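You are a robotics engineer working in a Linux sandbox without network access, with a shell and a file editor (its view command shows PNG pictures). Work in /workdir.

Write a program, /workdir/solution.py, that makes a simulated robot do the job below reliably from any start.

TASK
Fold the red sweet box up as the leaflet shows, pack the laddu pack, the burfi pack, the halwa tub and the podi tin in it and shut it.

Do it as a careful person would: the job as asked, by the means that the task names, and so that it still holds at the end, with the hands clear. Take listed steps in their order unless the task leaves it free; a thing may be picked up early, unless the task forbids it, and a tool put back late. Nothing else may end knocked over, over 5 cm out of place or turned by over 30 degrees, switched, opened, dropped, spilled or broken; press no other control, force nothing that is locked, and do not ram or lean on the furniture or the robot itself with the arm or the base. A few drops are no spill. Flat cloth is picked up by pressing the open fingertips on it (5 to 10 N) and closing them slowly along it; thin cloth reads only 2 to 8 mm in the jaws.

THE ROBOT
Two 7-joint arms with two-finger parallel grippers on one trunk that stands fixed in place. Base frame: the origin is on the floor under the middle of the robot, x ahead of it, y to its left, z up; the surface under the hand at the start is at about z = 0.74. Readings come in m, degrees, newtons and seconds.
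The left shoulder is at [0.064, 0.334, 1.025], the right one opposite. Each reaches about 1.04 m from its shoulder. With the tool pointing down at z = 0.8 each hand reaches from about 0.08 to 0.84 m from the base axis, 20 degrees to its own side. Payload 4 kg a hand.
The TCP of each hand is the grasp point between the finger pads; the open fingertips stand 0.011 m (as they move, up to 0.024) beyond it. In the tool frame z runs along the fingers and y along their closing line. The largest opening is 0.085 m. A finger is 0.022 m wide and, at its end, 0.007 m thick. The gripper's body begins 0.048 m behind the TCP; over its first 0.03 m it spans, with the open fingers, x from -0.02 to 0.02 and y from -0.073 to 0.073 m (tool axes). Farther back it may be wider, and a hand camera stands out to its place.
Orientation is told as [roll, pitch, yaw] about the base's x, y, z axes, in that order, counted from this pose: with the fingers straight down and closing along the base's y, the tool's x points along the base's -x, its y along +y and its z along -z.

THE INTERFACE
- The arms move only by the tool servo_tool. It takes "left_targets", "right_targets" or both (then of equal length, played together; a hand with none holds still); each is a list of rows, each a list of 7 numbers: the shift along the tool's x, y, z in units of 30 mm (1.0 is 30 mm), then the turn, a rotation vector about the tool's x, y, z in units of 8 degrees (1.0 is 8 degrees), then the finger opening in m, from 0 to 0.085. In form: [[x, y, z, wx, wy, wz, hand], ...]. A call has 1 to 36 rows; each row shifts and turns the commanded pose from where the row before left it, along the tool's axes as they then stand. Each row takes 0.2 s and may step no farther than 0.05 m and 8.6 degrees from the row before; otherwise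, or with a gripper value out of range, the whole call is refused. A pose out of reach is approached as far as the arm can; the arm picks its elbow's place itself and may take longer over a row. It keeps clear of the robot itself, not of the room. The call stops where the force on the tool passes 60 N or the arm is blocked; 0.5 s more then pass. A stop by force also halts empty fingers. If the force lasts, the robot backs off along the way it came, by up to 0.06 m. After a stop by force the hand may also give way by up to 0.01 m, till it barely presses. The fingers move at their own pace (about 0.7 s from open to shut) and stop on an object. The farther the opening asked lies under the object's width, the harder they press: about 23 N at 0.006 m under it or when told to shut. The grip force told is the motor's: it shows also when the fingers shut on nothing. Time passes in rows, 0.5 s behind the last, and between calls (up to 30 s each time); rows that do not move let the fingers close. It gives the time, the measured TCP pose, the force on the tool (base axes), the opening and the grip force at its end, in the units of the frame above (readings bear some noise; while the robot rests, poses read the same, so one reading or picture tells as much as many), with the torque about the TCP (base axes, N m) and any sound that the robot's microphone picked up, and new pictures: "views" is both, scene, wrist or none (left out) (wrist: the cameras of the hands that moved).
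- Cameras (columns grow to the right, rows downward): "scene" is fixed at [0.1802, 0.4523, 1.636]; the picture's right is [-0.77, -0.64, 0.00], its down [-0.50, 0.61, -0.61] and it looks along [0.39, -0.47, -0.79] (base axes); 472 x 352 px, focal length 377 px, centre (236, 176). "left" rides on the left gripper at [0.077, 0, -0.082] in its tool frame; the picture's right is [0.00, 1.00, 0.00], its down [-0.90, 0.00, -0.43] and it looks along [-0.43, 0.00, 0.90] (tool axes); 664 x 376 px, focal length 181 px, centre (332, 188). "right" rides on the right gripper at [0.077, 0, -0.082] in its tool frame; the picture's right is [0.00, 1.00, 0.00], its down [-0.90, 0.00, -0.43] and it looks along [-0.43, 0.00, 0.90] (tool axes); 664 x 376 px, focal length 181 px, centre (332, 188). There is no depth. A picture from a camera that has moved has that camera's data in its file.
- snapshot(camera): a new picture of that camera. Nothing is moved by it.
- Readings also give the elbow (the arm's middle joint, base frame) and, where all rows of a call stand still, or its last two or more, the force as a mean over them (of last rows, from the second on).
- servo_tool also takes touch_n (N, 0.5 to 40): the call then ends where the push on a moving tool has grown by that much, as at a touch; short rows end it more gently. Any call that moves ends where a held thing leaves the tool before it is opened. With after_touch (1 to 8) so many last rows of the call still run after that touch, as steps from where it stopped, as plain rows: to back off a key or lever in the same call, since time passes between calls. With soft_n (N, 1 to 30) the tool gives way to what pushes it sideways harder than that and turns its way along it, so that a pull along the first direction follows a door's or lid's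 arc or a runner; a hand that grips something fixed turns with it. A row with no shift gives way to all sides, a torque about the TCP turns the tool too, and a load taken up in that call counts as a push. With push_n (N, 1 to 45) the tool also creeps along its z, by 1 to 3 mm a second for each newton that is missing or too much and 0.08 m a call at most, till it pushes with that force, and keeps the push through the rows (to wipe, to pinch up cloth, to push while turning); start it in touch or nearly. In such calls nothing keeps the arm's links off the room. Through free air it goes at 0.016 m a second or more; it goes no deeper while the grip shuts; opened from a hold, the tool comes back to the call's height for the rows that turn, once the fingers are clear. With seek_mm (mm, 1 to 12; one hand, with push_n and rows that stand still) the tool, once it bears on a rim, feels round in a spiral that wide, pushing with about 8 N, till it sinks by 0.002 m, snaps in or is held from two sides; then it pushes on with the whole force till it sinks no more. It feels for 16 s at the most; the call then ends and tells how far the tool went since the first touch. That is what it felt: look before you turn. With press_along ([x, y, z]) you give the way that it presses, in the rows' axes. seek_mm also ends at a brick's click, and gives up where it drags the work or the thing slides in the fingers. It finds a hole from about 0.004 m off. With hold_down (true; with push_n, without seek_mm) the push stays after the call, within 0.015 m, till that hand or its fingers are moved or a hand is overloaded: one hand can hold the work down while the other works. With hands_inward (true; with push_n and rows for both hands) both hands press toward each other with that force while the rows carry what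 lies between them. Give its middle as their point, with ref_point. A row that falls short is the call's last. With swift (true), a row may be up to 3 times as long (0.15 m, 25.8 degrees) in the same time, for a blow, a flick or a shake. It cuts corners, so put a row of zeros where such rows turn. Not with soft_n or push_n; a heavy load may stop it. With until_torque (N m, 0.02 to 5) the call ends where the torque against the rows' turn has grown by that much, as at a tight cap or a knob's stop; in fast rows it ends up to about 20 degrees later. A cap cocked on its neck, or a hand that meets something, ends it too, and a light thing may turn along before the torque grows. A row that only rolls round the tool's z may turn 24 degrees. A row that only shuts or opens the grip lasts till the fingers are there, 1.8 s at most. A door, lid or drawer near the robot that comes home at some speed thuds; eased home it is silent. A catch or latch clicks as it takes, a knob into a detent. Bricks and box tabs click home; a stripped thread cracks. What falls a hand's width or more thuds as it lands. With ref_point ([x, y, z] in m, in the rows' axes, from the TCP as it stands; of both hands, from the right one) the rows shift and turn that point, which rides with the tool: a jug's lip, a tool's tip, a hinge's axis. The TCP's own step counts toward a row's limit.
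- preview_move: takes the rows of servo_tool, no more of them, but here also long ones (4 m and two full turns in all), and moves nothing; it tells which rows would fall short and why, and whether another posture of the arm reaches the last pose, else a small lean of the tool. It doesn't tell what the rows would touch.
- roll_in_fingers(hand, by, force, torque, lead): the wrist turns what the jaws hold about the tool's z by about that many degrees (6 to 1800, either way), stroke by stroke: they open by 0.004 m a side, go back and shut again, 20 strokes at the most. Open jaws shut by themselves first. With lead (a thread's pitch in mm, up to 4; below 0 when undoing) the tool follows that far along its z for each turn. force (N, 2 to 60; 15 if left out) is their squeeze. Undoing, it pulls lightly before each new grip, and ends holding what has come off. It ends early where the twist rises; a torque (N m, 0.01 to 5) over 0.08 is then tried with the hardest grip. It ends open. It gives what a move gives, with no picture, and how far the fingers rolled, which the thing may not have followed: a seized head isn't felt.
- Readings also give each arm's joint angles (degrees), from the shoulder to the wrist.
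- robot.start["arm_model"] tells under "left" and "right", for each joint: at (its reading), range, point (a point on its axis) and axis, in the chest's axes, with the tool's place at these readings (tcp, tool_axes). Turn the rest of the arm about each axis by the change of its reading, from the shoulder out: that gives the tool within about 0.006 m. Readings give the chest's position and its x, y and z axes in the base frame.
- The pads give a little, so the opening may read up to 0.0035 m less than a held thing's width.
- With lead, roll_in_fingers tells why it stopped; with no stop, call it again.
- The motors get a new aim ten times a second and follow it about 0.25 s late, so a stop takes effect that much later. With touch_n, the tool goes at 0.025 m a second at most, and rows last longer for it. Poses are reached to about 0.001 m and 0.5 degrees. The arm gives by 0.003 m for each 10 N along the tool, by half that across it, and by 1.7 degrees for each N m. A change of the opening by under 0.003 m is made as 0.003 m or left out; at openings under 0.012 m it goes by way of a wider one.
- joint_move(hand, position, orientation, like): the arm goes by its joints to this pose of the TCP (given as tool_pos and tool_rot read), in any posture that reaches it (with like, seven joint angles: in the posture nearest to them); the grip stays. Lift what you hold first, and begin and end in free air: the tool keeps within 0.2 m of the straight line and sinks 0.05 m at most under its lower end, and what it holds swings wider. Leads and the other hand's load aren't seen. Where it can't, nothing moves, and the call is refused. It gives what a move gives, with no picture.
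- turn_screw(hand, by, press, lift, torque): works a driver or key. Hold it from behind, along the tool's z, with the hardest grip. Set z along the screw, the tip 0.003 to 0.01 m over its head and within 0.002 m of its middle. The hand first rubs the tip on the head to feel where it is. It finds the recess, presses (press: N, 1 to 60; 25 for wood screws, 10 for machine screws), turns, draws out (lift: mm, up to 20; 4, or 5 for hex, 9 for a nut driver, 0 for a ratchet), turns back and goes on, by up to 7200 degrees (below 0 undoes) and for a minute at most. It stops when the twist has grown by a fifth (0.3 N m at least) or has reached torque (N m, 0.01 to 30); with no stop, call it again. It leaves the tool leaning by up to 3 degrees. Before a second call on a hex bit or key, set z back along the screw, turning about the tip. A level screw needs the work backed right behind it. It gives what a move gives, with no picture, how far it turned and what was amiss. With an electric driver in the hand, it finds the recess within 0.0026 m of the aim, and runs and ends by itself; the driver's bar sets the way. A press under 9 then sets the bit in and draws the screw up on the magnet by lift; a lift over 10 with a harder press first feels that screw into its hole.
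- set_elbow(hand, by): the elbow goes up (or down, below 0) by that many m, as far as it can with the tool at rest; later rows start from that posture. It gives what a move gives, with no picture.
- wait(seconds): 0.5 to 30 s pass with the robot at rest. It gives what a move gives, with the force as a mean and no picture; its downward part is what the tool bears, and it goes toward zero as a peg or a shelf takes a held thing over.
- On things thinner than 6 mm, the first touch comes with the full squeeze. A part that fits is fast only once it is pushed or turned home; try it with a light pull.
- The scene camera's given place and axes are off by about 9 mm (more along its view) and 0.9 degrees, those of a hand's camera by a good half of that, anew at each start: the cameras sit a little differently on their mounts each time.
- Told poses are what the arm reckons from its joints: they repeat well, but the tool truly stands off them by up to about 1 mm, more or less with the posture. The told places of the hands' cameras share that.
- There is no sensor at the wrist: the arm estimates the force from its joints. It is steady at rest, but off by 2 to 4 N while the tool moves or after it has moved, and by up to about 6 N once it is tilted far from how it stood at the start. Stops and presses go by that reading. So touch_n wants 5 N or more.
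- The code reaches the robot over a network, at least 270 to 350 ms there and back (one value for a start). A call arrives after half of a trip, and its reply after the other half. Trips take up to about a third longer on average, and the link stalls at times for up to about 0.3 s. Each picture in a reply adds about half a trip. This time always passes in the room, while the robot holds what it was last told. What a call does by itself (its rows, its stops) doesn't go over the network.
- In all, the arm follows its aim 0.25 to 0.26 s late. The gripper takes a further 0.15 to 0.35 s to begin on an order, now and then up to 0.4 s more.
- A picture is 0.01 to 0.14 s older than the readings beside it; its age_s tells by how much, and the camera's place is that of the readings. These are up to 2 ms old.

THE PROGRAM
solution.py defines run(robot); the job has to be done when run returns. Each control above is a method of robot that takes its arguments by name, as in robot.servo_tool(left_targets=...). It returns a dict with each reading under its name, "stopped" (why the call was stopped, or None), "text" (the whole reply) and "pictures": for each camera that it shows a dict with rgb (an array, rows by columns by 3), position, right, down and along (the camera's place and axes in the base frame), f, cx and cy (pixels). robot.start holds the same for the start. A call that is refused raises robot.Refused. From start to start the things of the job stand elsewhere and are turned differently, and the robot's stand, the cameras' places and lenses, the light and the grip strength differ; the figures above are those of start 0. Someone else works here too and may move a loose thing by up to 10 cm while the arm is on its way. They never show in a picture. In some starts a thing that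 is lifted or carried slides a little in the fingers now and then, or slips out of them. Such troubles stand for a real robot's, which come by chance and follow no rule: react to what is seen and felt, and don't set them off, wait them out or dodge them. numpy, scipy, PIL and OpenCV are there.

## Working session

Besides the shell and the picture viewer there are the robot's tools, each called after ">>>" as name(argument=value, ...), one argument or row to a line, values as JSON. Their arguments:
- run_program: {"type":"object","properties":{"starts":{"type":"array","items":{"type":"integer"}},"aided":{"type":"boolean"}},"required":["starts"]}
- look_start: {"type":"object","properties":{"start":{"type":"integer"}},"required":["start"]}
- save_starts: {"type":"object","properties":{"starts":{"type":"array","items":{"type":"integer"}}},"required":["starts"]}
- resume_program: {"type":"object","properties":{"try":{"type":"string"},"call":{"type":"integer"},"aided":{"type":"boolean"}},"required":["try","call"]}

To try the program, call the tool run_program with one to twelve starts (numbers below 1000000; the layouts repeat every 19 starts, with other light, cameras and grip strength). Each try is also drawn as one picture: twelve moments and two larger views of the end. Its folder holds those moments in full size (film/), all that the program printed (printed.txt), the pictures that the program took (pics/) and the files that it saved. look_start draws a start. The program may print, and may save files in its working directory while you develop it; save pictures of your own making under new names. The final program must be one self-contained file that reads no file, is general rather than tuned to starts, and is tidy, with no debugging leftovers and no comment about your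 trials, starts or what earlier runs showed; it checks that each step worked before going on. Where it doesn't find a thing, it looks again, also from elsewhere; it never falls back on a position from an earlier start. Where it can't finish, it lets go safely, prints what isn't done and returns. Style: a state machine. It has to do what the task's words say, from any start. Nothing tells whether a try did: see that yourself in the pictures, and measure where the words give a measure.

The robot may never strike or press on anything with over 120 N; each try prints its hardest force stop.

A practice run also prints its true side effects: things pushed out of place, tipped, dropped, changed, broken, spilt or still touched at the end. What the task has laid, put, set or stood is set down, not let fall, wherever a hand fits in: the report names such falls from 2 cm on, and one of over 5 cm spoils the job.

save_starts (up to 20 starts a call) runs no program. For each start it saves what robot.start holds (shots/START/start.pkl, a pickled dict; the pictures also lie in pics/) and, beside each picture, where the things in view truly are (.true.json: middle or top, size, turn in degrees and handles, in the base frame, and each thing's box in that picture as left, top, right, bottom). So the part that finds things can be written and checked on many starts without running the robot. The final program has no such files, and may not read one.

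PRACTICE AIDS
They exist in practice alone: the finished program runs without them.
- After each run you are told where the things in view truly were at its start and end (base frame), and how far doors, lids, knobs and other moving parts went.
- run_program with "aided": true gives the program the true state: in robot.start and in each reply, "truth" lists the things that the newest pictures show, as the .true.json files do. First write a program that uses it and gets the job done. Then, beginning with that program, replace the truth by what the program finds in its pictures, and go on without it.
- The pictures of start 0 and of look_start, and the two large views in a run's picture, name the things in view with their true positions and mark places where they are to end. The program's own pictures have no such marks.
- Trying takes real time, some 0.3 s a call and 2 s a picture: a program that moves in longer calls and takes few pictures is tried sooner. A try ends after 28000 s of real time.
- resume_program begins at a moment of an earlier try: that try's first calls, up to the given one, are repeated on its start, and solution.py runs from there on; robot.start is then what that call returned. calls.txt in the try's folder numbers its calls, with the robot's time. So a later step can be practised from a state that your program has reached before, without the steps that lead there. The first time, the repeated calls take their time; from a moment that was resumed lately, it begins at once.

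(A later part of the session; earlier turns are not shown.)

```bash
cd /workdir/src; sed -n 390,740p job.py
```

```text
        self.withdraw("right", 70)
        arms.go("left", *(self.way((u, 20, z), speed=12) for u, z in ((140, 175), (178, 120))), Way(opening=OPEN), *pause(3),
                self.way((215, 20, 110), speed=12))

    def lift_back(self):
        """Pulls the back wall off the table by the lid."""
        arms = self.arms
        self.hold_for_back()
        self.take_flap()
        arms.go("left", *(self.flap_way(0, *slopes) for slopes in ((25, 90), (42, 92), (60, 97), (78, 107))), STILL, laden=True)
        arms.wait(4)
        arms.go("left", self.flap_way(0, 60, 96), self.flap_way(0, 45, 88), Way(opening=60), *pause(4))

    def crease_back(self):
        """Bends the back wall far over with a finger from behind, so that it springs back to about upright."""
        arms, hand, attitude, spot = self.arms, "left", (180, 30, 8), (-11, 0)
        self.hold_for_back()
        top, _ = self.point_of("tuck", (276.5, 25, 0))
        foot, _ = self.point_of("back", (114, 25, 0))

        def push(angle):
            point = arc((59, 25, CARD / 2), (1, 0), 44, angle) + vec(sind(angle), 0, -cosd(angle)) * CARD / 2
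            return self.way(point, attitude, speed=8, spot=spot)

        arms.travel(hand, self.way((top[0] + 45, 25, ALOFT), (180, 0, 8), 0.0, spot=spot))
        arms.reach(hand, self.way((top[0] + 40, 25, top[2] - 40), (180, 3, 8), spot=spot))
        arms.go(hand, self.way((top[0] + 15, 25, foot[2] + 85), (180, 12, 8), spot=spot),
                *(self.way(foot + (u, 0, z), (180, 38, 8), speed=15, spot=spot) for u, z in ((-12, 85), (-8, 20))),
                *(push(angle) for angle in (50, 65, 80, 95, 110, 120, 130, 140, 150) if angle > self.box["back"] + 15), STILL)
        arms.wait(7)
        attitude = (180, 40, 8)
        arms.go(hand, push(130), push(110), push(90))
        arms.reach(hand, self.way((100, 25, 45), attitude, spot=spot), self.way((175, 25, 110), (180, 10, 8)),
                   self.way((205, 25, ALOFT), (180, 0, 8)))

    def fold_front(self):
        """Takes the front wall up with a finger and bends it far over."""
        arms, hand, out, upright, spot = self.arms, "right", (-1, 0), (180, 0, 0), (11, 8)
        arms.travel(hand, self.way((-125, -110, ALOFT), upright, 0.0))
        self.hold("left", (15, -5, CARD), (345, 0, 30), 40)
        hinge, now = vec(-59.5, -56, CARD / 2), min(45, self.box["front"])
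        points = [np.maximum(arc(hinge, out, 55, angle) + (7, 0, -14), (-np.inf, -np.inf, 2)) for angle in np.linspace(now, 48, 5)]
        start = points[0] - X * 17
        arms.reach(hand, self.way(start + Z * 70, upright, spot=spot), self.way(start, upright, spot=spot))
        path = [self.way(point, upright, speed=6, spot=spot) for point in points]
        path += [self.way(hinge + (u, 0, z), (180, *lean), speed=8, spot=spot) for u, z, lean in ((-20, 33, (0, -12)), (1, 37, (-3, -20)))]

        def push(angle):
            point = arc(hinge, out, 44, angle) - vec(sind(angle), 0, cosd(angle)) * CARD / 2
            return self.way(point, (180, -5, -22), speed=8, spot=spot)

        arms.go(hand, *path, *map(push, (105, 120, 135, 147)), STILL)
        arms.wait(7)
        arms.go(hand, *map(push, (130, 110, 90, 70, 55)), self.way((-110, -90, 100)))

    def open_ears(self, hand):
        return [wall for wall in ("front", "back") if self.box[f"{hand} {wall} ear"] < 62]

    def fold_ears(self, hand):
        side = SIDE[hand]
        self.stand_back(hand)
        self.hold_base(OTHER[hand])
        self.arms.reach(hand, self.way((0, side * 200, 110), (180 + 90 * side, 0, side * 15)))
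        for wall in self.open_ears(hand):
            self.fold_ear(hand, wall)

    def fold_ear(self, hand, wall):
        """Sweeps an ear round its crease and well past a right angle."""
        arms, side, behind = self.arms, SIDE[hand], wall == "back"
        name = f"{hand} {wall} ear"

        def sweep(angle):
            leans = ((0, -5, -15, -22), (40, 35, 25, 15)) if behind else ((0,) * 4, (15,) * 4)
            along, across = (np.interp(angle, (0, 45, 90, 135), lean) for lean in leans)
            attitude = (180 + 90 * side, along, side * across)
            point, normal = self.point_of(name, (83 if behind else -83, side * 133, 0), {name: angle, wall: self.box[wall] + 3})
            return self.way(point - normal * finger_extent(attitude, normal), attitude, 0.0, 12)

        first, outward = sweep(-32), self.box.frame.axes[:, 1] * side * behind
        arms.reach(hand, Way(first.tip + outward * 70 + Z * 70, first.attitude), Way(first.tip + outward * 45 + Z * 15), first)
        arms.go(hand, *map(sweep, (-10, 10, 30, 50, 70, 90, 105, 120, 135, 142)), STILL)
        arms.wait(6)
        arms.go(hand, *map(sweep, (120, 100, 80, 60, 45)))
        arms.go(hand, self.offset(hand, (0, side * 30, 20)), self.way((0, side * 200, 110)))

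    def fold_side(self, hand):
        """Rolls a side wall up over the ears and down inside, and presses its tabs into their slots."""
        if self.open_ears(hand):
            self.fold_ears(hand)
            self.let_go()
        self.stand_back(hand)
        self.hold_base(OTHER[hand])
        if self.box[f"{hand} outer"] < 35:
            self.roll_side(hand)
        else:
            self.push_side_upright(hand)
        self.latch_side(hand)

    def push_side_upright(self, hand):
        """Straddles a rolled wall that has sprung back part way, and pushes it in with the outer finger."""
        side = SIDE[hand]

        def outer_finger(v, z, lean=-28, speed=8):
            return self.way((20, side * (v - OPEN / 2), z), (180, lean, 0), OPEN, speed, (-11, 0))

        self.arms.travel(hand, self.way((0, side * 200, ALOFT), (180, 0, 0), OPEN))
        self.arms.reach(hand, outer_finger(200, 130, -12, None), outer_finger(165, 110, speed=20))
        self.arms.go(hand, outer_finger(160, 25), outer_finger(130, 34), outer_finger(108, 44), STILL)

    def roll_side(self, hand):
        arms, side = self.arms, SIDE[hand]
        out, upright, spot = (0, side), (180, 0, 0), (0, side * 8)
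        edge, _ = self.point_of(f"{hand} inner", (0, side * 212, 0))
        arms.travel(hand, self.way((0, side * 230, ALOFT), upright, 0.0))

        def behind(v, z, opening=0.0, lean=0, u=-11, speed=8):
            return self.way((u, side * (v + 8 + opening / 2), z), (180, lean, 0), opening, speed, (-11, 0))

        if edge[2] < 10:
            hinge = self.feel_edge(hand, edge[:2], out, upright, spot) - Y * side * 55
            arms.go(hand, *(self.way(arc(hinge, out, 55, angle) - Y * side * 6, upright, speed=6 if angle else 2, spot=spot)
                            for angle in (0, 5, 15, 25, 35, 45, 50)), STILL)
            arms.wait(4)
            arms.go(hand, behind(205, 36))
        arms.reach(hand, behind(224, 25, speed=25), behind(222, 3))
        arms.go(hand, behind(208, 3), *(behind(98.5 + radius * cosd(angle), 1.4 + radius * sind(angle) - low) for angle, radius, low
                                        in ((18, 107, 21), (26, 105, 20), (34, 104, 19), (42, 104, 18), (50, 104, 17))),
                behind(139, 73, lean=-6, u=-8), *(behind(v, z, lean=-12, u=0) for v, z in ((103, 77), (80, 79), (62, 77))), STILL)
        views = self.views()
        lying, rolled = ({f"{hand} outer": outer, f"{hand} top": top, f"{hand} inner": inner}
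                         for outer, top, inner in ((0, 4, 16), (90, 16, 50)))
        if self.box.but(lying).agreement(views) > self.box.but(rolled).agreement(views):
            raise Setback("the wall did not come up")
        arms.go(hand, behind(62, 77, 55, -12, 0, 4), *pause(4), behind(54, 64, 55, -18, 8), behind(52, 50, 55, -28, 20), STILL)

    def latch_side(self, hand):
        """Pinches the doubled wall and presses on its top with the palm till the tabs click."""
        arms, side, helper = self.arms, SIDE[hand], OTHER[hand]
        walls_loose = not self.box.latched(helper)

        def span(inner, z, opening=None):
            return self.way((34, side * (inner + 100) / 2, z), (180, -46, 0), 100 - inner if opening is None else opening, 4, (-11, 0))

        arms.go(hand, span(60, 46), *pause(2), span(63, 38), STILL)
        if walls_loose:
            self.pull_walls_upright(helper)
        arms.go(hand, span(65, 32), span(78, 20), *pause(4), span(90, 14, 0.0), *pause(6))
        if walls_loose:
            arms.grip(helper, OPEN)
            self.withdraw(helper, 150)
        if arms.gap(hand) < 7:
            raise Setback("the doubled wall is not between the fingers")
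        arms.clicked = False
        for _ in range(5):
            arms.resync(hand)
            arms.press(hand, 40, *pause(8))
            with contextlib.suppress(Setback):
                arms.go(hand, arms.shift(hand, -Z * 8)._replace(opening=12.5), *pause(4))
            if arms.clicked:
                break
            arms.go(hand, Way(opening=0.0), *pause(3), arms.shift(hand, Z * 8))
        arms.go(hand, arms.shift(hand, Z * 12)._replace(opening=14.0), Way(opening=26.0), *pause(3))

    def pull_walls_upright(self, hand):
        """Draws the front and back walls in by closing the jaws on the ears at the far end."""
        side = SIDE[hand]
        self.withdraw(hand, 90)
        self.arms.reach(hand, self.way((0, side * 98, 90), (180 + 90 * side, 0, 0), OPEN), self.way((0, side * 98, 68)))
        self.arms.go(hand, self.way((0, side * 98, 48), speed=4), *pause(3),
                     *(self.way((0, side * 98, z), opening=opening)
                       for z, opening in ((46, 80), (44, 75), (43, 70), (42, 65), (41, 60), (40, 55))), *pause(3))

    # ------------------------------------------------------------ the lid
    def fold_wing(self, hand):
        """Bends a wing far over onto the lid, which bears against the holding hand meanwhile."""
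        arms, side, name = self.arms, SIDE[hand], f"{hand} wing"
        arms.travel(hand, self.way((40, side * 220, ALOFT), (180 + 90 * side, 0, side * 25), 0.0))
        self.hold(OTHER[hand], (3, side * 5, CARD), (355 if side > 0 else 330, 0, -side * 15), 30)
        rest, now = self.box["lid"], self.box[name]

        def sweep(angle):
            lid = np.interp(angle, (0, 30, 70, 100, 156), (rest, -4, -4, -9, -21))
            attitude = (180 + 90 * side, np.interp(angle, (0, 90, 140), (16, 0, -8)), side * 46)
            point, normal = self.point_of(name, (166, side * np.interp(angle, (0, 90), (119, 123)), 0),
                                          {"back": 89, "lid": lid, name: angle})
            return self.way(point - normal * finger_extent(attitude, normal), attitude, 0.0, 10)

        first = sweep(now - 30)
        arms.reach(hand, Way(first.tip + self.box.frame.axes @ vec(0, side * 50, 20), first.attitude), first)
        angles = (-10, 0, 15, 30, 45, 60, 75, 90, 105, 120, 130, 140, 157)
        arms.go(hand, *(sweep(angle) for angle in angles if angle > now - 20), STILL)
        arms.wait(7)
        arms.go(hand, *map(sweep, (130, 110, 90, 70, 55)))
        arms.go(hand, self.offset(hand, (0, side * 70, 30)))

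    def hold_wall(self):
        self.arms.travel("right", self.way((40, -110, ALOFT), (270, 0, 0), 0.0))
        self.hold("left", (-25, 102, 57), (270, 0, 18), 28)

    def fold_tuck(self):
        """Takes the tuck flap between the fingers and turns it far over its crease."""
        arms, hand = self.arms, "right"
        self.hold_wall()
        lid, tuck = self.box["lid"], self.box["tuck"]

        def at(lid, tuck, beyond=22, v=-35, opening=None, speed=10):
            point, _ = self.point_of("tuck", (228 + beyond, v, CARD / 2), {"lid": lid, "tuck": tuck})
            return self.way(point, (270, min(5, 1 - lid - tuck), 0), opening, speed)

        arms.reach(hand, at(lid, tuck, 75, -120, 50.0, None), at(lid, tuck, 70, speed=None), at(lid, tuck))
        if not 1.5 < arms.grip(hand, 0) < 7:
            raise Setback("the tuck flap is not between the fingers")
        arms.go(hand, *(at(*angles) for angles in ((-22, 15), (-30, 40), (-37, 65), (-42, 90), (-45, 115)) if angles[1] > tuck),
                STILL, laden=True)
        arms.wait(6)
        arms.go(hand, at(-30, 92), at(-15, 70), Way(opening=40.0), *pause(3), at(-15, 70, 75), self.way((50, -40, ALOFT), (270, 0, 0)))

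    def shut(self):
        """Takes the lid's corner between the open jaws, guides the tuck flap inside and presses the lid home."""
        arms, hand, v, gap = self.arms, "right", -33, 36.0
        self.hold_wall()

        def attitude(lid):
            return 270, np.interp(lid, (5, 20, 35, 50, 58, 65, 72), (4, 2, -6, -17, -23, -28, -30)), 0

        def curl(lid, tuck, opening, speed=8):
            point, normal = self.point_of("tuck", (264, v, 0), {"lid": lid, "tuck": tuck})
            thickness = 7 * (attitude_matrix(attitude(lid))[:, 1] @ normal < 0)
            return self.way(point, attitude(lid), opening, speed, (0, -opening / 2 - thickness))

        def cradle(lid, tuck):
            closing = attitude_matrix(attitude(lid))[:, 1]
            faces = [self.point_of(name, (228, v, 0), {"lid": lid, "tuck": tuck}) for name in ("lid", "tuck")]
            levels = [normal @ (point + closing * sign * gap / 2) for (point, normal), sign in zip(faces, (-1, 1))]
            return self.way(np.linalg.solve([Y, *(normal for _, normal in faces)], [v, *levels]), attitude(lid), gap, 8)

        rest = self.box["lid"]
        home = [self.way((-36, v, z), (270, -22, 0), gap, spot=(0, gap / 2)) for z in (125, 72, 63)]
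        if rest > 62:
            arms.reach(hand, home[0])
            arms.go(hand, *home[1:], touch_n=12)
        else:
            first = curl(rest, min(55, self.box["tuck"] - 10), 60.0, 20)
            arms.reach(hand, Way(np.append(first.tip[:2], TABLE + 228), opening=60.0), first)
            curling = ((-13, 70, 60.0), (-10, 90, 55.0), (-10, 110, 50.0), (-10, 125, 42.0))
            arms.go(hand, *(curl(max(lid, rest), tuck, opening) for lid, tuck, opening in curling), *pause(3),
                    *(cradle(*row) for row in ((5, 125), (20, 122)) if row[0] > rest))
            closing = [cradle(*row) for row in ((35, 120), (50, 118), (58, 118), (65, 116), (72, 110)) if row[0] > rest]
            if arms.go(hand, *closing, *home[1:], touch_n=12):
                raise Setback("the lid is caught on its way")
        arms.press(hand, 15, *pause(14))
        arms.wait(6)

    # ------------------------------------------------------------ the sweets
    def locate(self, sweet):
        """Looks for a sweet from two sides, first near where it was last seen."""
        last = self.sweets[sweet].origin if sweet in self.sweets else vec(460, -220, TABLE + TRAY)
        for reach in (160, 330):
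            x, y = np.clip(last[:2], (380, -300), (540, self.box["y"] - 60)) if reach < 300 else (450, self.box["y"] - 200)
            views = []
            for attitude in ((360, -10, 0), (200, 10, 0)):
                self.arms.travel("right", Way(vec(x, y, TABLE + ALOFT), vec(*attitude), 0.0))
                views += self.views(["right"])
            found = find_sweet(views, sweet, last, reach)
            if found:
                return found
        raise Setback(f"the {sweet.name} is not to be seen")

    def grasp_frame(self, sweet, found):
        """The frame under a sweet, turned as the arm takes it best, with the fingers free and the camera clear of the lid."""
        card = np.vstack([RIMS[name][0][::2] @ axes.T + shift for name, (axes, shift) in self.box.placed().items()])
        low = np.vstack([card[card[:, 2] < TABLE + 62],
                         *(frame.to_base(sweet_rim(other)) for other, frame in self.sweets.items() if other is not sweet)])

        def ease(yaw):
            frame = Frame(*found.origin, yaw)
            way = frame.way(Z * (sweet.height - sweet.depth), (0, sweet.lean, 0))
            bulk = way.tip + np.array([(88, 0, -118), (60, 0, -185), (0, 0, -130)]) @ attitude_matrix(way.attitude).T
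            room = min(np.linalg.norm(card - point - Z * rise, axis=1).min() for point in bulk for rise in (0, 50))
            fingers = frame.to_base([(x, side * (sweet.length / 2 + 8), 0) for x in (-14, 0, 8) for side in (1, -1)])
            play = np.linalg.norm((low[:, None] - fingers)[..., :2], axis=-1).min()
            return min(comfort("right", way), 2 * (room - 55), 5 * (play - 5), 50) - abs(yaw - 340) / 20

        yaws = range(100, 381, 20) if sweet.length == sweet.width else [(found.yaw + 90 + half - 40) % 360 + 40 for half in (0, 180)]
        return Frame(*found.origin, max(yaws, key=ease))

    def pick(self, sweet):
        """Takes a sweet, after a look from close by in case it has been moved. Gives the frame that it was taken in."""
        arms, hand, attitude = self.arms, "right", (0, sweet.lean, 0)
        found, fresh = self.sweets.get(sweet), False
        for _ in range(4):
            if found is None:
                self.withdraw(hand)
                found, fresh = self.locate(sweet), True
            self.sweets[sweet] = found
            frame = self.grasp_frame(sweet, found)
            opening = min(OPEN, sweet.length + (9.0 if self.box.holds(frame.origin) else 22.0))
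            self.withdraw(hand)
            arms.travel(hand, frame.way(Z * (ALOFT + TABLE - frame.origin[2]), attitude, opening))
            arms.reach(hand, frame.way(Z * (TABLE + 68 - frame.origin[2]), attitude))
            found = find_sweet(self.views([hand]), sweet, frame.origin, 120) or (found if fresh else None)
            if found and np.linalg.norm(found.origin - frame.origin) < 10:
                break
        else:
            raise Setback(f"the {sweet.name} does not stay in its place")
        twist = 0 if sweet.length == sweet.width else (found.yaw - frame.yaw) % 180 - 90
        self.sweets[sweet], frame = found, Frame(*found.origin, frame.yaw + twist)
        arms.reach(hand, frame.way(Z * (TABLE + 62 - frame.origin[2]), attitude, speed=15))
        if arms.feel(hand, frame.way(Z * (sweet.height - sweet.depth), attitude), 18, 6):
            arms.go(hand, arms.shift(hand, Z * 2))
        if not -1.8 < arms.grip(hand, sweet.length - 3.0) - sweet.length < 4.5:
            del self.sweets[sweet]
            raise Setback(f"the {sweet.name} is not between the fingers")
        return frame

    def pack(self, sweet):
        """Carries a sweet low to the box, over its wall and down onto its seat.

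        One that has slipped into the box is set on its seat too, or is left there if the fingers cannot take it.
        """
        arms, hand = self.arms, "right"
        if sweet in self.sweets and self.box.holds(self.sweets[sweet].origin):
            self.laid.add(sweet)
        frame = self.pick(sweet)
        self.laid.discard(sweet)
        del self.sweets[sweet]
        (u, v), front = sweet.seat, min(sweet.seat[0], -22)

        def bottom_at(u, v, z, yaw=360, speed=20):
            return self.way((u, v, z + sweet.height - sweet.depth), (yaw, *(turn(Z * yaw)[:2, 0] * sweet.lean)), speed=speed)

        from_u, from_v, _ = self.box.frame.to_local(frame.origin)
        yaws = np.linspace(frame.yaw - self.box["yaw"], 360, 5)
        path = [bottom_at(from_u, from_v, 38, yaws[0], 10)]
        if from_v < -125:
            path += [*(bottom_at(-70, -195, 38, yaw) for yaw in yaws), bottom_at(-35, -155, 38), bottom_at(-30, -150, 70)]
        else:
            path += [bottom_at(min(from_u, -22), from_v, 70, yaws[0]), *(bottom_at(front, v, 70, yaw) for yaw in yaws)]
        arms.go(hand, *path, bottom_at(front, v, 70), bottom_at(front, v, 55, speed=10), bottom_at(u, v, 36, speed=10),
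                bottom_at(u, v, 28, speed=10), STILL, laden=True)
        arms.feel(hand, bottom_at(u, v, -9), 20, 5, laden=True)
        arms.go(hand, arms.shift(hand, Z * 0.5)._replace(opening=sweet.length + 5.0), *pause(3))
        self.laid.add(sweet)
        arms.go(hand, bottom_at(u, v, 32, speed=10), bottom_at(front, v, 55), bottom_at(front - 10, v, 90))


def run(robot):
    Job(robot).run()
```

```bash
cd /workdir/src; cat sight.py; cat dev.py
```

```text
# ---------------------------------------------------------------- seeing
def gripper_hulls(place, axes, opening):
    """Convex sets of points that enclose a gripper."""
    def block(half_x, ys, height):
        return [(x, y, tip_reach(opening) - height) for x in (-half_x, half_x) for y in ys]

    half, hulls = opening / 2, []
    for side in (1, -1):
        knuckle = block(22, (side * (half - 3), side * (half + 36)), 38)
        hulls.append(block(13, (side * (half - 2), side * (half + 10)), -3) + knuckle)
        hulls.append(knuckle + block(22, (0, side * 76), 80 - half) + block(22, (0, side * 70), 100))
    hulls.append(block(44, (-44, 44), 92) + block(44, (-44, 44), 330))
    return [np.array(hull) @ axes.T + place for hull in hulls]


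class Camera:
    """A hand's camera. Its mount is how far it is off its told pose: shift (mm) and turn (degrees) in its own axes."""

    def __init__(self):
        self.mount = np.zeros(6)


class View:
    """A picture, with its colours sorted and the grippers masked out."""

    NEAR = 15.0

    def __init__(self, picture, camera, hulls=()):
        self.camera, self.rgb = camera, picture["rgb"].astype(np.float32)
        self.told_place = 1000 * np.array(picture["position"], float)
        self.told_axes = np.array([picture["right"], picture["down"], picture["along"]], float)
        self.focal, self.centre = picture["f"], vec(picture["cx"], picture["cy"]) - 0.5
        self.settle()
        red, green, blue = self.rgb.transpose(2, 0, 1)
        self.light = red + green + blue
        self.redness = (red - 2 * green + blue) / (self.light + 30)
        self.warmth = (red - blue) / (self.light + 30)
        self.clear = self.cover(hulls, convex=True) == 0
        self.wood = self.clear & (self.warmth > 0.13) & (abs(self.redness) < 0.1) & (self.light > 90)
        pale = (self.redness < 0.11) & (self.light > 300)
        self.card = self.clear * np.select([self.redness > 0.2, self.wood, pale], [1.0, -1.0, -0.3]).astype(np.float32)

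    def settle(self):
        """Takes up the camera's mount."""
        self.place = self.told_place + self.camera.mount[:3] @ self.told_axes
        self.axes = turn(self.camera.mount[3:]) @ self.told_axes

    def depth(self, points):
        return (points - self.place) @ self.axes[2]

    def project(self, points):
        seen = (points - self.place) @ self.axes.T
        return self.centre + self.focal * seen[..., :2] / np.maximum(seen[..., 2:], 1.0)

    def land(self, pixels, height):
        """Where the rays through these pixels meet the level plane at this height."""
        rays = np.insert((np.asarray(pixels, float) - self.centre) / self.focal, 2, 1.0, axis=-1) @ self.axes
        return self.place + rays * (height - self.place[2]) / np.minimum(rays[..., 2:], -1e-3)

    @staticmethod
    def sample(layer, pixels):
        """The layer's values at a table of pixels; zero outside the picture."""
        pixels = np.clip(pixels, -9, 9999).astype(np.float32)
        return cv2.remap(layer.astype(np.float32, copy=False), pixels[..., 0], pixels[..., 1], cv2.INTER_LINEAR)

    def cover(self, shapes, convex=False):
        """The mask of the pixels that these polygons, or convex sets of points, cover."""
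        mask = np.zeros(self.light.shape, np.uint8)
        for points in shapes:
            ahead = self.depth(points) - self.NEAR
            if (ahead <= 0).all():
                continue
            if (ahead <= 0).any():
                pairs = (itertools.combinations(range(len(points)), 2) if convex
                         else ((i, (i + 1) % len(points)) for i in range(len(points))))
                kept = [points[ahead > 0]] if convex else []
                for i, j in pairs:
                    if ahead[i] > 0 and not convex:
                        kept.append(points[i])
                    if (ahead[i] > 0) != (ahead[j] > 0):
                        kept.append(points[i] + (points[j] - points[i]) * ahead[i] / (ahead[i] - ahead[j]))
                points = np.vstack(kept)
            corners = np.round(self.project(points) * 8).astype(np.int32)
            cv2.fillPoly(mask, [cv2.convexHull(corners) if convex else corners], 1, shift=3)
        return mask


def _rim(outline, spacing=5.0):
    """Points along a panel's outline, and the way out of the panel at each."""
    corners = np.array(outline, float)
    edges = np.roll(corners, -1, axis=0) - corners
    sense = np.sign((corners[:, 0] * edges[:, 1] - corners[:, 1] * edges[:, 0]).sum())
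    points, ways = [], []
    for corner, edge in zip(corners, edges):
        length = np.linalg.norm(edge)
        count = int(length / spacing) or int(length > 1)
        points += [(*(corner + edge * (i + 0.5) / count), 0) for i in range(count)]
        ways += [vec(edge[1], -edge[0], 0) * sense / length for _ in range(count)]
    return np.array(points), np.array(ways)


RIMS = {name: _rim(panel.outline) for name, panel in PANELS.items()}


class Box:
    """What is known of the box: its place on the table and how far each crease is bent."""

    POSE = ("x", "y", "yaw")

    def __init__(self, **values):
        self.values = {**dict.fromkeys((*self.POSE, *PANELS), 0.0), **values}

    def __getitem__(self, name):
        return self.values[name]

    def but(self, values):
        return Box(**{**self.values, **values})

    @property
    def frame(self):
        return Frame(self["x"], self["y"], TABLE, self["yaw"])

    def latched(self, hand):
        return self[f"{hand} outer"] > 78 and self[f"{hand} top"] > 70

    def locked(self):
        """The angles of the creases that the latched side walls keep."""
        angles = {f"{hand} {part}": angle for hand in HANDS if self.latched(hand) for part, angle in LATCHED.items()}
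        return {**angles, "front": 89.0, "back": 90.0} if all(map(self.latched, HANDS)) else angles

    def holds(self, point):
        return (np.abs(self.frame.to_local(point)[:2]) < (50, 80)).all()

    def placed(self):
        frame = self.frame
        return {name: (frame.axes @ axes, frame.to_base(shift)) for name, (axes, shift) in placements(self.values).items()}

    @staticmethod
    def _face(view, axes, shift, lip=0.0):
        """The offset in the flat blank of a panel's face that looks toward the camera."""
        return Z * (CARD + lip if (view.place - shift) @ axes[:, 2] > CARD / 2 else -lip)

    def mask(self, view, placed):
        return view.cover((np.insert(np.array(PANELS[name].outline, float), 2, 0, axis=1)
                           + self._face(view, axes, shift)) @ axes.T + shift for name, (axes, shift) in placed.items())

    def agreement(self, views):
        """How much more card than table the box covers in the views."""
        placed = self.placed()
        return sum(cv2.sumElems(view.card * self.mask(view, placed))[0] for view in views)

    def likeliest(self, views, guesses):
        """The box with that one of the sets of values which suits the views best."""
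        return max((self.but(guess) for guess in ({}, *guesses)), key=lambda box: box.agreement(views))

    def trace_ear(self, views, name):
        """An ear's angle, from the pale line that its cut top edge draws on the red card; 0 if it still sticks out."""
        corners = np.insert(np.array(PANELS[name].outline[1:3], float), 2, CARD / 2, axis=1)
        edge, scores = np.linspace(*corners, 16)[4:], {}
        for angle, wall in itertools.product(np.arange(20.0, 100), (-3, -1.5, 0, 1.5, 3)):
            parent = PANELS[name].parent
            axes, shift = self.but({name: angle, parent: self[parent] + wall}).placed()[name]
            scores[angle, wall] = 0
            for view in views:
                line = view.project(edge @ axes.T + shift)
                across = (line[-1] - line[0])[::-1] * (1, -1) / np.linalg.norm(line[-1] - line[0])
                band = line + across * vec(-4, 0, 4)[:, None, None]
                before, on, after = view.sample(view.redness, band)
                scores[angle, wall] += np.mean((np.minimum(before, after) - on).clip(0) * view.sample(view.clear, band)[1])
        best = max(scores, key=scores.get)
        traced, flat = (self.but({name: angle}).agreement(views) for angle in (best[0], 0.0))
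        return float(best[0]) if scores[best] > 0.08 and traced > flat else 0.0

    def search(self, views, shift, swing):
        """The box at the place, up to this shift and turn away, where it lies best on the card in the views."""
        points = np.vstack([(RIMS[name][0][::3] - depth * RIMS[name][1][::3]) @ axes.T + offset
                            for name, (axes, offset) in placements(self.values).items() for depth in (3, 20)])
        layers = [cv2.GaussianBlur(view.card, (0, 0), 3) for view in views]

        def candidates(box, shift, step, swing, swing_step):
            grid = np.arange(-shift, shift + 1, step)
            places = vec(box["x"], box["y"], TABLE) + [(x, y, 0) for x in grid for y in grid]
            boxes = []
            for yaw in box["yaw"] + np.arange(-swing, swing + 1, swing_step):
                spots = places[:, None] + points @ turn(Z * yaw).T
                score = sum(view.sample(layer, view.project(spots)).sum(axis=1) for view, layer in zip(views, layers))
                boxes.append(box.but(dict(zip(self.POSE, (*places[score.argmax(), :2], wrap(yaw))))))
            return sorted(boxes, key=lambda box: -box.agreement(views))

        return max((candidates(box, 16, 4, 7.5, 2.5)[0] for box in candidates(self, shift, 20, swing, 10)[:6]),
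                   key=lambda box: box.agreement(views))

    def edges(self, view, reach):
        """Looks, up to so many pixels to each side of the box's outline, for where the card ends.

        Returns for each point of the outline its panel, its place in the flat blank, the normal in the picture,
        and the pixel of the edge; that is not a number where there is none.
        """
        placed = self.placed()
        names = np.concatenate([[i] * len(RIMS[name][0]) for i, name in enumerate(PANELS)])
        flat = [RIMS[name][0] + self._face(view, *placed[name], LIP * (name == "front")) for name in PANELS]
        points, outs, alongs = (np.vstack([(spots + step(RIMS[name][1])) @ placed[name][0].T + placed[name][1]
                                           for name, spots in zip(PANELS, flat)])
                                for step in (np.zeros_like, np.array, lambda way: np.cross(Z, way)))
        pixels = view.project(points)
        normals = (view.project(alongs) - pixels)[:, ::-1] * (1, -1)
        normals /= np.linalg.norm(normals, axis=1, keepdims=True) + 1e-9
        normals *= np.sign(((view.project(outs) - pixels) * normals).sum(axis=1, keepdims=True))
        offsets = np.arange(-reach - 2, reach + 2.1, 0.5)
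        lines = pixels[:, None] + normals[:, None] * offsets[:, None]
        axes, shift = placed["front"]
        lip = view.cover([np.array([(-114, 99, -LIP), (-114, 99, CARD + LIP), (-114, -99, CARD + LIP), (-114, -99, -LIP)]) @ axes.T + shift])
        covered = view.sample(self.mask(view, placed) > lip * (self["front"] > 50), pixels[:, None] + normals[:, None] * vec(-3, -1.5, 2, 3.5)[:, None])
        keep = ((view.depth(points) > 2 * view.NEAR) & (view.sample(view.clear, lines).min(axis=1) > 0.99)
                & (covered[:, :2].min(axis=1) > 0.5) & (covered[:, 2:].max(axis=1) < 0.5))
        profile = view.sample(view.redness, lines)
        fall = profile[:, :-4] - profile[:, 4:]
        ends = (profile[:, :-4] > 0.18) & (profile[:, 4:] < 0.18)
        peak = np.argmax((fall * ends / (1 + (offsets[2:-2] / reach) ** 2))[:, 2:-2], axis=1) + 2
        rows = np.arange(len(peak))[:, None]
        around = profile[rows, peak[:, None] + np.arange(-2, 7)]
        inside, outside = around[:, :2].mean(axis=1), around[:, -2:].mean(axis=1)
        width = np.clip((around - outside[:, None]) / np.maximum(inside - outside, 1e-3)[:, None], 0, 1).sum(axis=1)
        found = pixels + normals * (offsets[peak - 2] + (width - 0.5) / 2)[:, None]
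        found[(inside - outside < 0.13) | ~ends[rows[:, 0], peak]] = np.nan
        return names[keep], np.vstack(flat)[keep], normals[keep], found[keep]

    def misses(self, views, edges):
        """How many pixels the outline lies off the edges that were found; pixels count less from close by."""
        axes, shifts = map(np.array, zip(*self.placed().values()))
        misses = []
        for view, (names, flat, normals, found) in zip(views, edges):
            points = np.einsum("nij,nj->ni", axes[names], flat) + shifts[names]
            misses.append(((view.project(points) - found) * normals).sum(axis=1) * np.minimum(1, view.depth(points) / 220))
        return np.concatenate(misses)

    def fit(self, views, creases=(), cameras=()):
        """Fits the pose, these creases and these cameras' mounts. Returns the box and the share of its outline that fits."""
        free = [*self.POSE, *creases]
        prior = np.concatenate([[self[name] for name in free], np.zeros(6 * len(cameras))])
        spread = vec(50, 50, 20, *[6] * len(creases), *[4, 4, 8, 0.5, 0.5, 0.5] * len(cameras))

        def adopt(numbers):
            for camera, mount in zip(cameras, numbers[len(free):].reshape(-1, 6)):
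                camera.mount = mount
            for view in views if cameras else ():
                view.settle()
            return self.but(dict(zip(free, map(float, numbers))))

        def residuals(numbers):
            misses = np.nan_to_num(adopt(numbers).misses(views, edges))
            return np.append(misses * weights, (numbers - prior) / spread)

        numbers = np.concatenate([prior[:len(free)], *(camera.mount for camera in cameras)])
        for reach in (9, 6, 4, 3, 3):
            edges = [adopt(numbers).edges(view, reach) for view in views]
            for _ in range(2):
                weights = 1 / np.sqrt(1 + (np.nan_to_num(adopt(numbers).misses(views, edges)) * 4 / reach) ** 2)
                now = residuals(numbers)
                slopes = np.array([residuals(numbers + step) - now for step in np.eye(len(numbers)) * 0.01]).T / 0.01
                numbers = numbers - np.linalg.lstsq(slopes, now, rcond=None)[0]
        box = adopt(numbers)
        misses = box.misses(views, [box.edges(view, 3) for view in views])
        return box, (np.abs(misses) < 1.2).sum() / max(len(misses), 60)


# Sizes, hue and saturation ranges, the seat in the box, and how deep and with what lean the fingers take it.
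Sweet = namedtuple("Sweet", "name length width height hue saturation seat depth lean")
TRAY = 8.0
SWEETS = (
    Sweet("laddu pack", 64, 40, 20, (34, 62), (0.42, 1.1), (-22.5, 39), 9, -6),
    Sweet("burfi pack", 64, 40, 20, (-35, 11), (0.15, 0.46), (-22.5, -39), 9, -6),
    Sweet("halwa tub", 48, 48, 21, (13, 34), (0.42, 1.1), (26.5, 30), 14, -20),
    Sweet("podi tin", 48, 48, 21, (88, 165), (0.18, 1.1), (26.5, -30), 14, -20),
)


def level_grid(centre, reach, cell, height):
    steps = np.arange(-reach, reach + 1, cell)
    return np.insert(np.stack(np.meshgrid(steps, steps, indexing="ij"), axis=-1) + centre[:2], 2, height, axis=-1).astype(float)


def sweet_colour(view, sweet):
    """The patches of a view that have this sweet's colour, labels filled in.

    Orange must be stronger or purer than the wood, and the blends along the edges of other things do not count.
    """
    hue, saturation, value = cv2.cvtColor(view.rgb / 255, cv2.COLOR_RGB2HSV).transpose(2, 0, 1)
    hue, chroma = wrap(hue), saturation * value

    def tinted(kind):
        (first, last), (low, high) = kind.hue, kind.saturation
        mask = view.clear & (value > 0.2) & (first < hue) & (hue < last) & (low < saturation) & (saturation < high)
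        if view.wood.any() and first < np.median(hue[view.wood]) < last:
            mask &= chroma / np.percentile(chroma[view.wood], 80) + 1.5 * (saturation - np.percentile(saturation[view.wood], 80)) > 1.27
        return mask.astype(np.uint8)

    own = tinted(sweet)
    for other in SWEETS:
        if other is not sweet:
            own[cv2.dilate(cv2.erode(tinted(other), np.ones((3, 3))), np.ones((7, 7))) > 0] = 0
    around = np.zeros_like(own)
    for patch in map(cv2.convexHull, cv2.findContours(own, cv2.RETR_EXTERNAL, cv2.CHAIN_APPROX_SIMPLE)[0]):
        left, top, width, height = cv2.boundingRect(patch)
        if max(width, height) < 150 and own[top:top + height, left:left + width].sum() > 0.2 * cv2.contourArea(patch):
            cv2.fillConvexPoly(around, patch, 1)
    return (own | around & (saturation < 0.35) & ~view.wood).astype(np.float32)


def sweet_rim(sweet):
    """Points round a sweet's outline."""
    if sweet.length == sweet.width:
        return np.array([(cosd(angle), sind(angle), 0) for angle in range(0, 360, 15)]) * sweet.width / 2
    return _rim(np.array([(1, 1), (-1, 1), (-1, -1), (1, -1)]) * (sweet.length, sweet.width) / 2, 2.0)[0]


def floor_under(views, frame, sweet):
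    """The height that a sweet stands on, told by what lies around it: the tray, the table or the box's card."""
    ring = frame.to_base([[((sweet.length / 2 + 12) * cosd(angle), (sweet.width / 2 + 12) * sind(angle), 0)
                           for angle in range(0, 360, 10)]])
    votes = sum(vec(*(view.sample(layer, view.project(ring)).sum()
                      for layer in (view.clear & ~view.wood & (view.card < 0), view.wood, view.card > 0))) for view in views)
    return TABLE + (TRAY, 0, CARD)[votes.argmax()]


def find_sweet(views, sweet, around, reach):
    """The frame under a sweet that stands within reach of this place, or None."""
    colours = [sweet_colour(view, sweet) for view in views]
    cells = level_grid(around, reach + 60, 2, around[2] + sweet.height)
    seen = sum(view.sample(view.clear, view.project(cells)) for view in views)
    chart = sum(view.sample(colour, view.project(cells)) for view, colour in zip(views, colours)) / np.maximum(seen, 1)
    contrast = cv2.blur(chart, (29, 29)) - cv2.blur(chart, (57, 57)) * 1.5
    contrast[np.abs(cells - around)[..., :2].max(axis=-1) > reach] = -1
    guess = cells.reshape(-1, 3)[contrast.argmax()]
    round_one = sweet.length == sweet.width
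    body = np.vstack([sweet_rim(sweet) + Z * height for height in (0, sweet.height)])

    def covered(numbers, floor, grow=1.0):
        points = Frame(*numbers[:2], floor, numbers[2]).to_base(body * (grow, grow, 1))
        masks = [view.cover([points], convex=True) for view in views]
        return vec(sum(cv2.sumElems(mask * colour)[0] for mask, colour in zip(masks, colours)), sum(map(cv2.countNonZero, masks)))

    def filled(numbers, floor):
        inside, area = covered(numbers, floor)
        return inside - 0.3 * area

    def settle(numbers, floor, steps, axes):
        for step, axis in itertools.product(steps, np.eye(3)[:axes]):
            numbers = max((numbers + axis * step * k for k in (0, -1, 1)), key=lambda trial: filled(trial, floor))
        return numbers

    numbers = max((settle(vec(*guess[:2], yaw), around[2], (8, 8, 4, 2), 2) for yaw in range(0, 1 if round_one else 180, 20)),
                  key=lambda trial: filled(trial, around[2]))
    floor = floor_under(views, Frame(*numbers[:2], around[2], numbers[2]), sweet)
    numbers = settle(numbers, floor, (4, 4, 2, 2, 1, 1, 0.5), 2 if round_one else 3)
    (inside, area), (nearby, _) = covered(numbers, floor), covered(numbers, floor, 1.4)
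    return Frame(*numbers[:2], floor, numbers[2]) if inside > 0.25 * area + 20 and inside > 0.75 * nearby else None


class Layout:
    """The free part of the table: between its front edge, the leaflet behind and the tray on the right."""

    CELL = 5

    def __init__(self, views, box, sweets):
        self.cells = level_grid(vec(450, 0), 600, self.CELL, TABLE)
        free = np.zeros(self.cells.shape[:2], np.uint8)
        for view in views:
            ground = view.wood | view.clear & (box.mask(view, box.placed()) > 0)
            free |= (view.sample(ground, view.project(self.cells)) > 0.5) & (view.depth(self.cells) > 100)
        free = cv2.morphologyEx(cv2.morphologyEx(free, cv2.MORPH_OPEN, np.ones((3, 3))), cv2.MORPH_CLOSE, np.ones((3, 3)))
        _, parts, stats, _ = cv2.connectedComponentsWithStats(free, connectivity=4)
        free = parts == 1 + stats[1:, cv2.CC_STAT_AREA].argmax()
        xs, ys = self.cells[:, 0, 0], self.cells[0, :, 1]
        self.edge = np.median(xs[free[:, (0 < ys) & (ys < 300)].argmax(axis=0)])
        blocked = self.cells[~free & (self.cells[..., 0] > self.edge + 15)]
        centre = np.median([frame.origin for frame in sweets], axis=0)
        at_tray = np.linalg.norm((blocked - centre)[:, :2], axis=1) < 135
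        self.tray = max(blocked[at_tray, 1].max(initial=-np.inf) + 10, centre[1] + 90)
        self.behind = blocked[~at_tray & (blocked[:, 0] > self.edge + 300)]

    def limit(self, low, high):
        """How far ahead the table is free between these two y."""
        return self.behind[(low < self.behind[:, 1]) & (self.behind[:, 1] < high), 0].min(initial=850)


# ---------------------------------------------------------------- development aids
import pickle, time, traceback, sys
np.set_printoptions(precision=1, suppress=True, linewidth=200)
TRUE = {"front": "front wall", "back": "back wall", "lid": "lid", "tuck": "tuck flap"}
for _h in HANDS:
    TRUE.update({f"{_h} {a}": f"{_h} {b}" for a, b in (("front ear", "front ear"), ("back ear", "back ear"), ("outer", "outer wall"),
                                                       ("top", "wall top"), ("inner", "inner wall"), ("wing", "lid wing"))})
_print, _trace = print, open("trace.txt", "w")
def print(*a, file=None, **k):
    if file is not None: return _print(*a, file=file, **k)
    _print(*a, file=_trace, flush=True)
    if not str(a[0]).startswith(("#", "   ", "survey")): _print(*(str(x)[:170] if "Traceback" not in str(x) and "File" not in str(x) else x for x in a))
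def short(n): return "".join(w[0] for w in n.split()).upper() if " " in n else n


class Spy:
    """Passes calls on to the robot and logs them."""
    def __init__(s, robot):
        s.robot, s.start, s.Refused, s.n, s.things, s.fresh, s.snaps, s.clock = robot, robot.start, robot.Refused, 0, {}, set(), [], 0
        s.log = open("log.txt", "w"); s.job = None; s.kin = {}; s.take(robot.start)

    def take(s, r):
        for t in r.get("truth") or []:
            s.things[t["name"]] = t; s.fresh.add(t["name"])

    def __getattr__(s, name):
        def call(**k):
            s.n += 1
            try: r = getattr(s.robot, name)(**k)
            except s.Refused as e:
                print("      REFUSED", s.n, name, str(e)[:80], {a: np.round(b, 2).tolist() for a, b in k.items() if a in ("position", "orientation", "like")}); raise
            s.take(r); s.clock = r.get("clock", s.clock)
            f, names = sys._getframe(1), []
            while f:
                if isinstance(f.f_locals.get("self"), Job) or f.f_code.co_name in ("feel", "press", "grip", "_correct"): names.append(f.f_code.co_name)
                f = f.f_back
            names = [n for n in names if n not in ("run", "attempt")]
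            h = k.get("hand") or k.get("camera") or ("left" if "left_targets" in k else "right")
            extra = " | ".join(l for l in r["text"].split("\n") if not l.startswith(("clock", "left_", "right_", "chest", "left j", "right j", "stops so far", "taken", "hardest")))
            extra = "touch" if "as much as was asked" in extra else extra[:160]
            if name == "snapshot":
                s.snaps.append(dict(n=s.n, hand=h, pic={a: b for a, b in r["pictures"][h].items() if a != "rgb"}, truth=r.get("truth"),
                                    png=cv2.imencode(".png", r["pictures"][h]["rgb"])[1].tobytes() if KEEP else None))
                print(s.n, "%.0f" % s.clock, "snap", h, "<".join(names), file=s.log); return r
            F = s.job.box.frame; R = Rotation.from_euler("xyz", r[h + "_tool_rot"], degrees=True).as_matrix() @ TOOL_DOWN
            tip = F.to_local(1000 * vec(*r[h + "_tool_pos"]) + R[:, 2] * tip_reach(min(85, max(0, 1000 * r[h + "_opening"]))))
            j, e = r[h + "_joint angles"], r[h + "_elbow"]
            bad = j[3] > 142 or j[3] < 8 or abs(j[6]) > 170 or abs(j[4]) > 170 or abs(j[5]) > 113 or (h == "left" and e[1] > 0.48)
            print(s.n, "%.0f" % s.clock, h[0], "<".join(names), tip, "g%.1f" % (1000 * r[h + "_opening"]), "F", np.round(vec(*r[h + "_ft_force"]) @ F.axes).astype(int),
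                  f"KIN {np.round(j).astype(int)} ey {e[1]:.2f}" if bad else "", extra, file=s.log, flush=True)
            return r
        return call


class DevJob(Job):
    def __init__(s, robot):
        super().__init__(robot); robot.job = s; s.records = []; s.t0 = time.time(); s.task = "survey"

    def views(s, hands=HANDS):
        views = super().views(hands)
        for v, snap in zip(views, s.robot.snaps[-len(hands):]):
            v.n = snap["n"]; snap["poses"] = [(*s.arms.pose(h), s.arms.gap(h)) for h in HANDS]
        return views

    def true(s):
        T, out = s.robot.things, {}
        if "red sweet box" in s.robot.fresh:
            b = T["red sweet box"]; out.update(x=1000 * b["centre"][0], y=1000 * b["centre"][1], yaw=wrap(b["yaw"] + 90))
        out.update({k: T["red sweet box " + n]["now"] for k, n in TRUE.items() if "red sweet box " + n in s.robot.fresh})
        return out

    def compare(s, ears):
        true = s.true(); tol = lambda k: 4.5 if k in "xy" else 2 if k == "yaw" else 10 if "ear" in k or "top" in k or "inner" in k else 4
        off = {k: v for k, v in true.items() if abs(wrap(s.box[k] - v)) > tol(k) and (ears or "ear" not in k) and "top" not in k}
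        if off: print("      VISION", " ".join(f"{short(k)} {s.box[k]:.0f}/{v:.0f}" for k, v in off.items()))
        if TRUST: s.box = s.box.but(off)

    def measure(s, views, guesses=None, shift=130):
        before = s.box; t = time.process_time(); ok = super().measure(views, guesses, shift)
        s.records.append(dict(task=s.task, views=[v.n for v in views], before=before.values, after=s.box.values, true=s.true(), ok=ok, guesses=guesses,
                              mounts={h: c.mount for h, c in s.cameras.items()}, cpu=time.process_time() - t))
        if not ok: print("      measure failed", [v.n for v in views])
        if TRUST and "x" in s.true():
            if not s.inspecting: s.compare(False)
            return True
        return ok

    inspecting = False
    def check_unmoved(s):
        s.robot.fresh = set(); super().check_unmoved()

    def inspect(s, guesses):
        s.robot.fresh = set(); s.inspecting = True
        try: super().inspect(guesses)
        finally: s.inspecting = False
        s.compare(True)
        now = {**s.box.values, **s.true()}
        changed = " ".join(f"{short(k)}={v:.0f}" for k, v in now.items() if abs(v - s.shown.get(k, 0)) > 2.5)
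        s.shown.update({k: v for k, v in now.items() if abs(v - s.shown.get(k, 0)) > 2.5})
        print(f"#{s.robot.n} {s.robot.clock:.0f}s {s.task[:24]}: {changed}", "packed %d" % len(s.packed) if s.task[:4] == "pack" else "")
        s.records.append(dict(task=s.task, state=s.box.values, n=s.robot.n, sites=s.sites, packed=[w.name for w in s.packed],
                              sweets={w.name: (*f.origin, f.yaw) for w, f in s.sweets.items()}, mounts={h: c.mount for h, c in s.cameras.items()},
                              layout=dict(vars(s.layout), cells=None)))

    def attempt(s, name, act, guesses):
        s.task = name; print("==", name, file=s.robot.log); super().attempt(name, act, guesses)
        if STOP and name.startswith(STOP): raise KeyboardInterrupt

    def survey(s):
        s.shown = {}
        super().survey(); L = s.layout; T = s.robot.things; true = s.true()
        print("survey box %.0f %.0f %.1f" % tuple(s.box[k] for k in Box.POSE), "true %s" % vec(*(true.get(k, 0) for k in Box.POSE)), "edge", L.edge, "tray", L.tray,
              "leaf", [int(L.limit(y, y + 100)) for y in range(-100, 400, 100)], {k: tuple(map(int, v)) for k, v in s.sites.items()})
        print("   sweets", [(f.origin[:2] - 1000 * vec(*T[w.name]["centre"][:2])).round().tolist() if w.name in T else 0 for w, f in s.sweets.items()], [c.mount for c in s.cameras.values()])
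        s.records.append(dict(task="survey", views=[x["n"] for x in s.robot.snaps], after=s.box.values, true=true, mounts={h: c.mount for h, c in s.cameras.items()}))
        s.compare(True)
        if STOP == "survey": raise KeyboardInterrupt


def run(robot):
    spy = Spy(robot); job = DevJob(spy)
    if RESUME: RESUME(job)
    try: job.run()
    except KeyboardInterrupt: pass
    except Exception: print(traceback.format_exc()[-1200:])
    print("wall %.0f s, calls %d" % (time.time() - job.t0, spy.n))
    pickle.dump(dict(snaps=spy.snaps, records=job.records), open("data.pkl", "wb"))
TRUST, KEEP, STOP, RESUME = False, False, None, None
```

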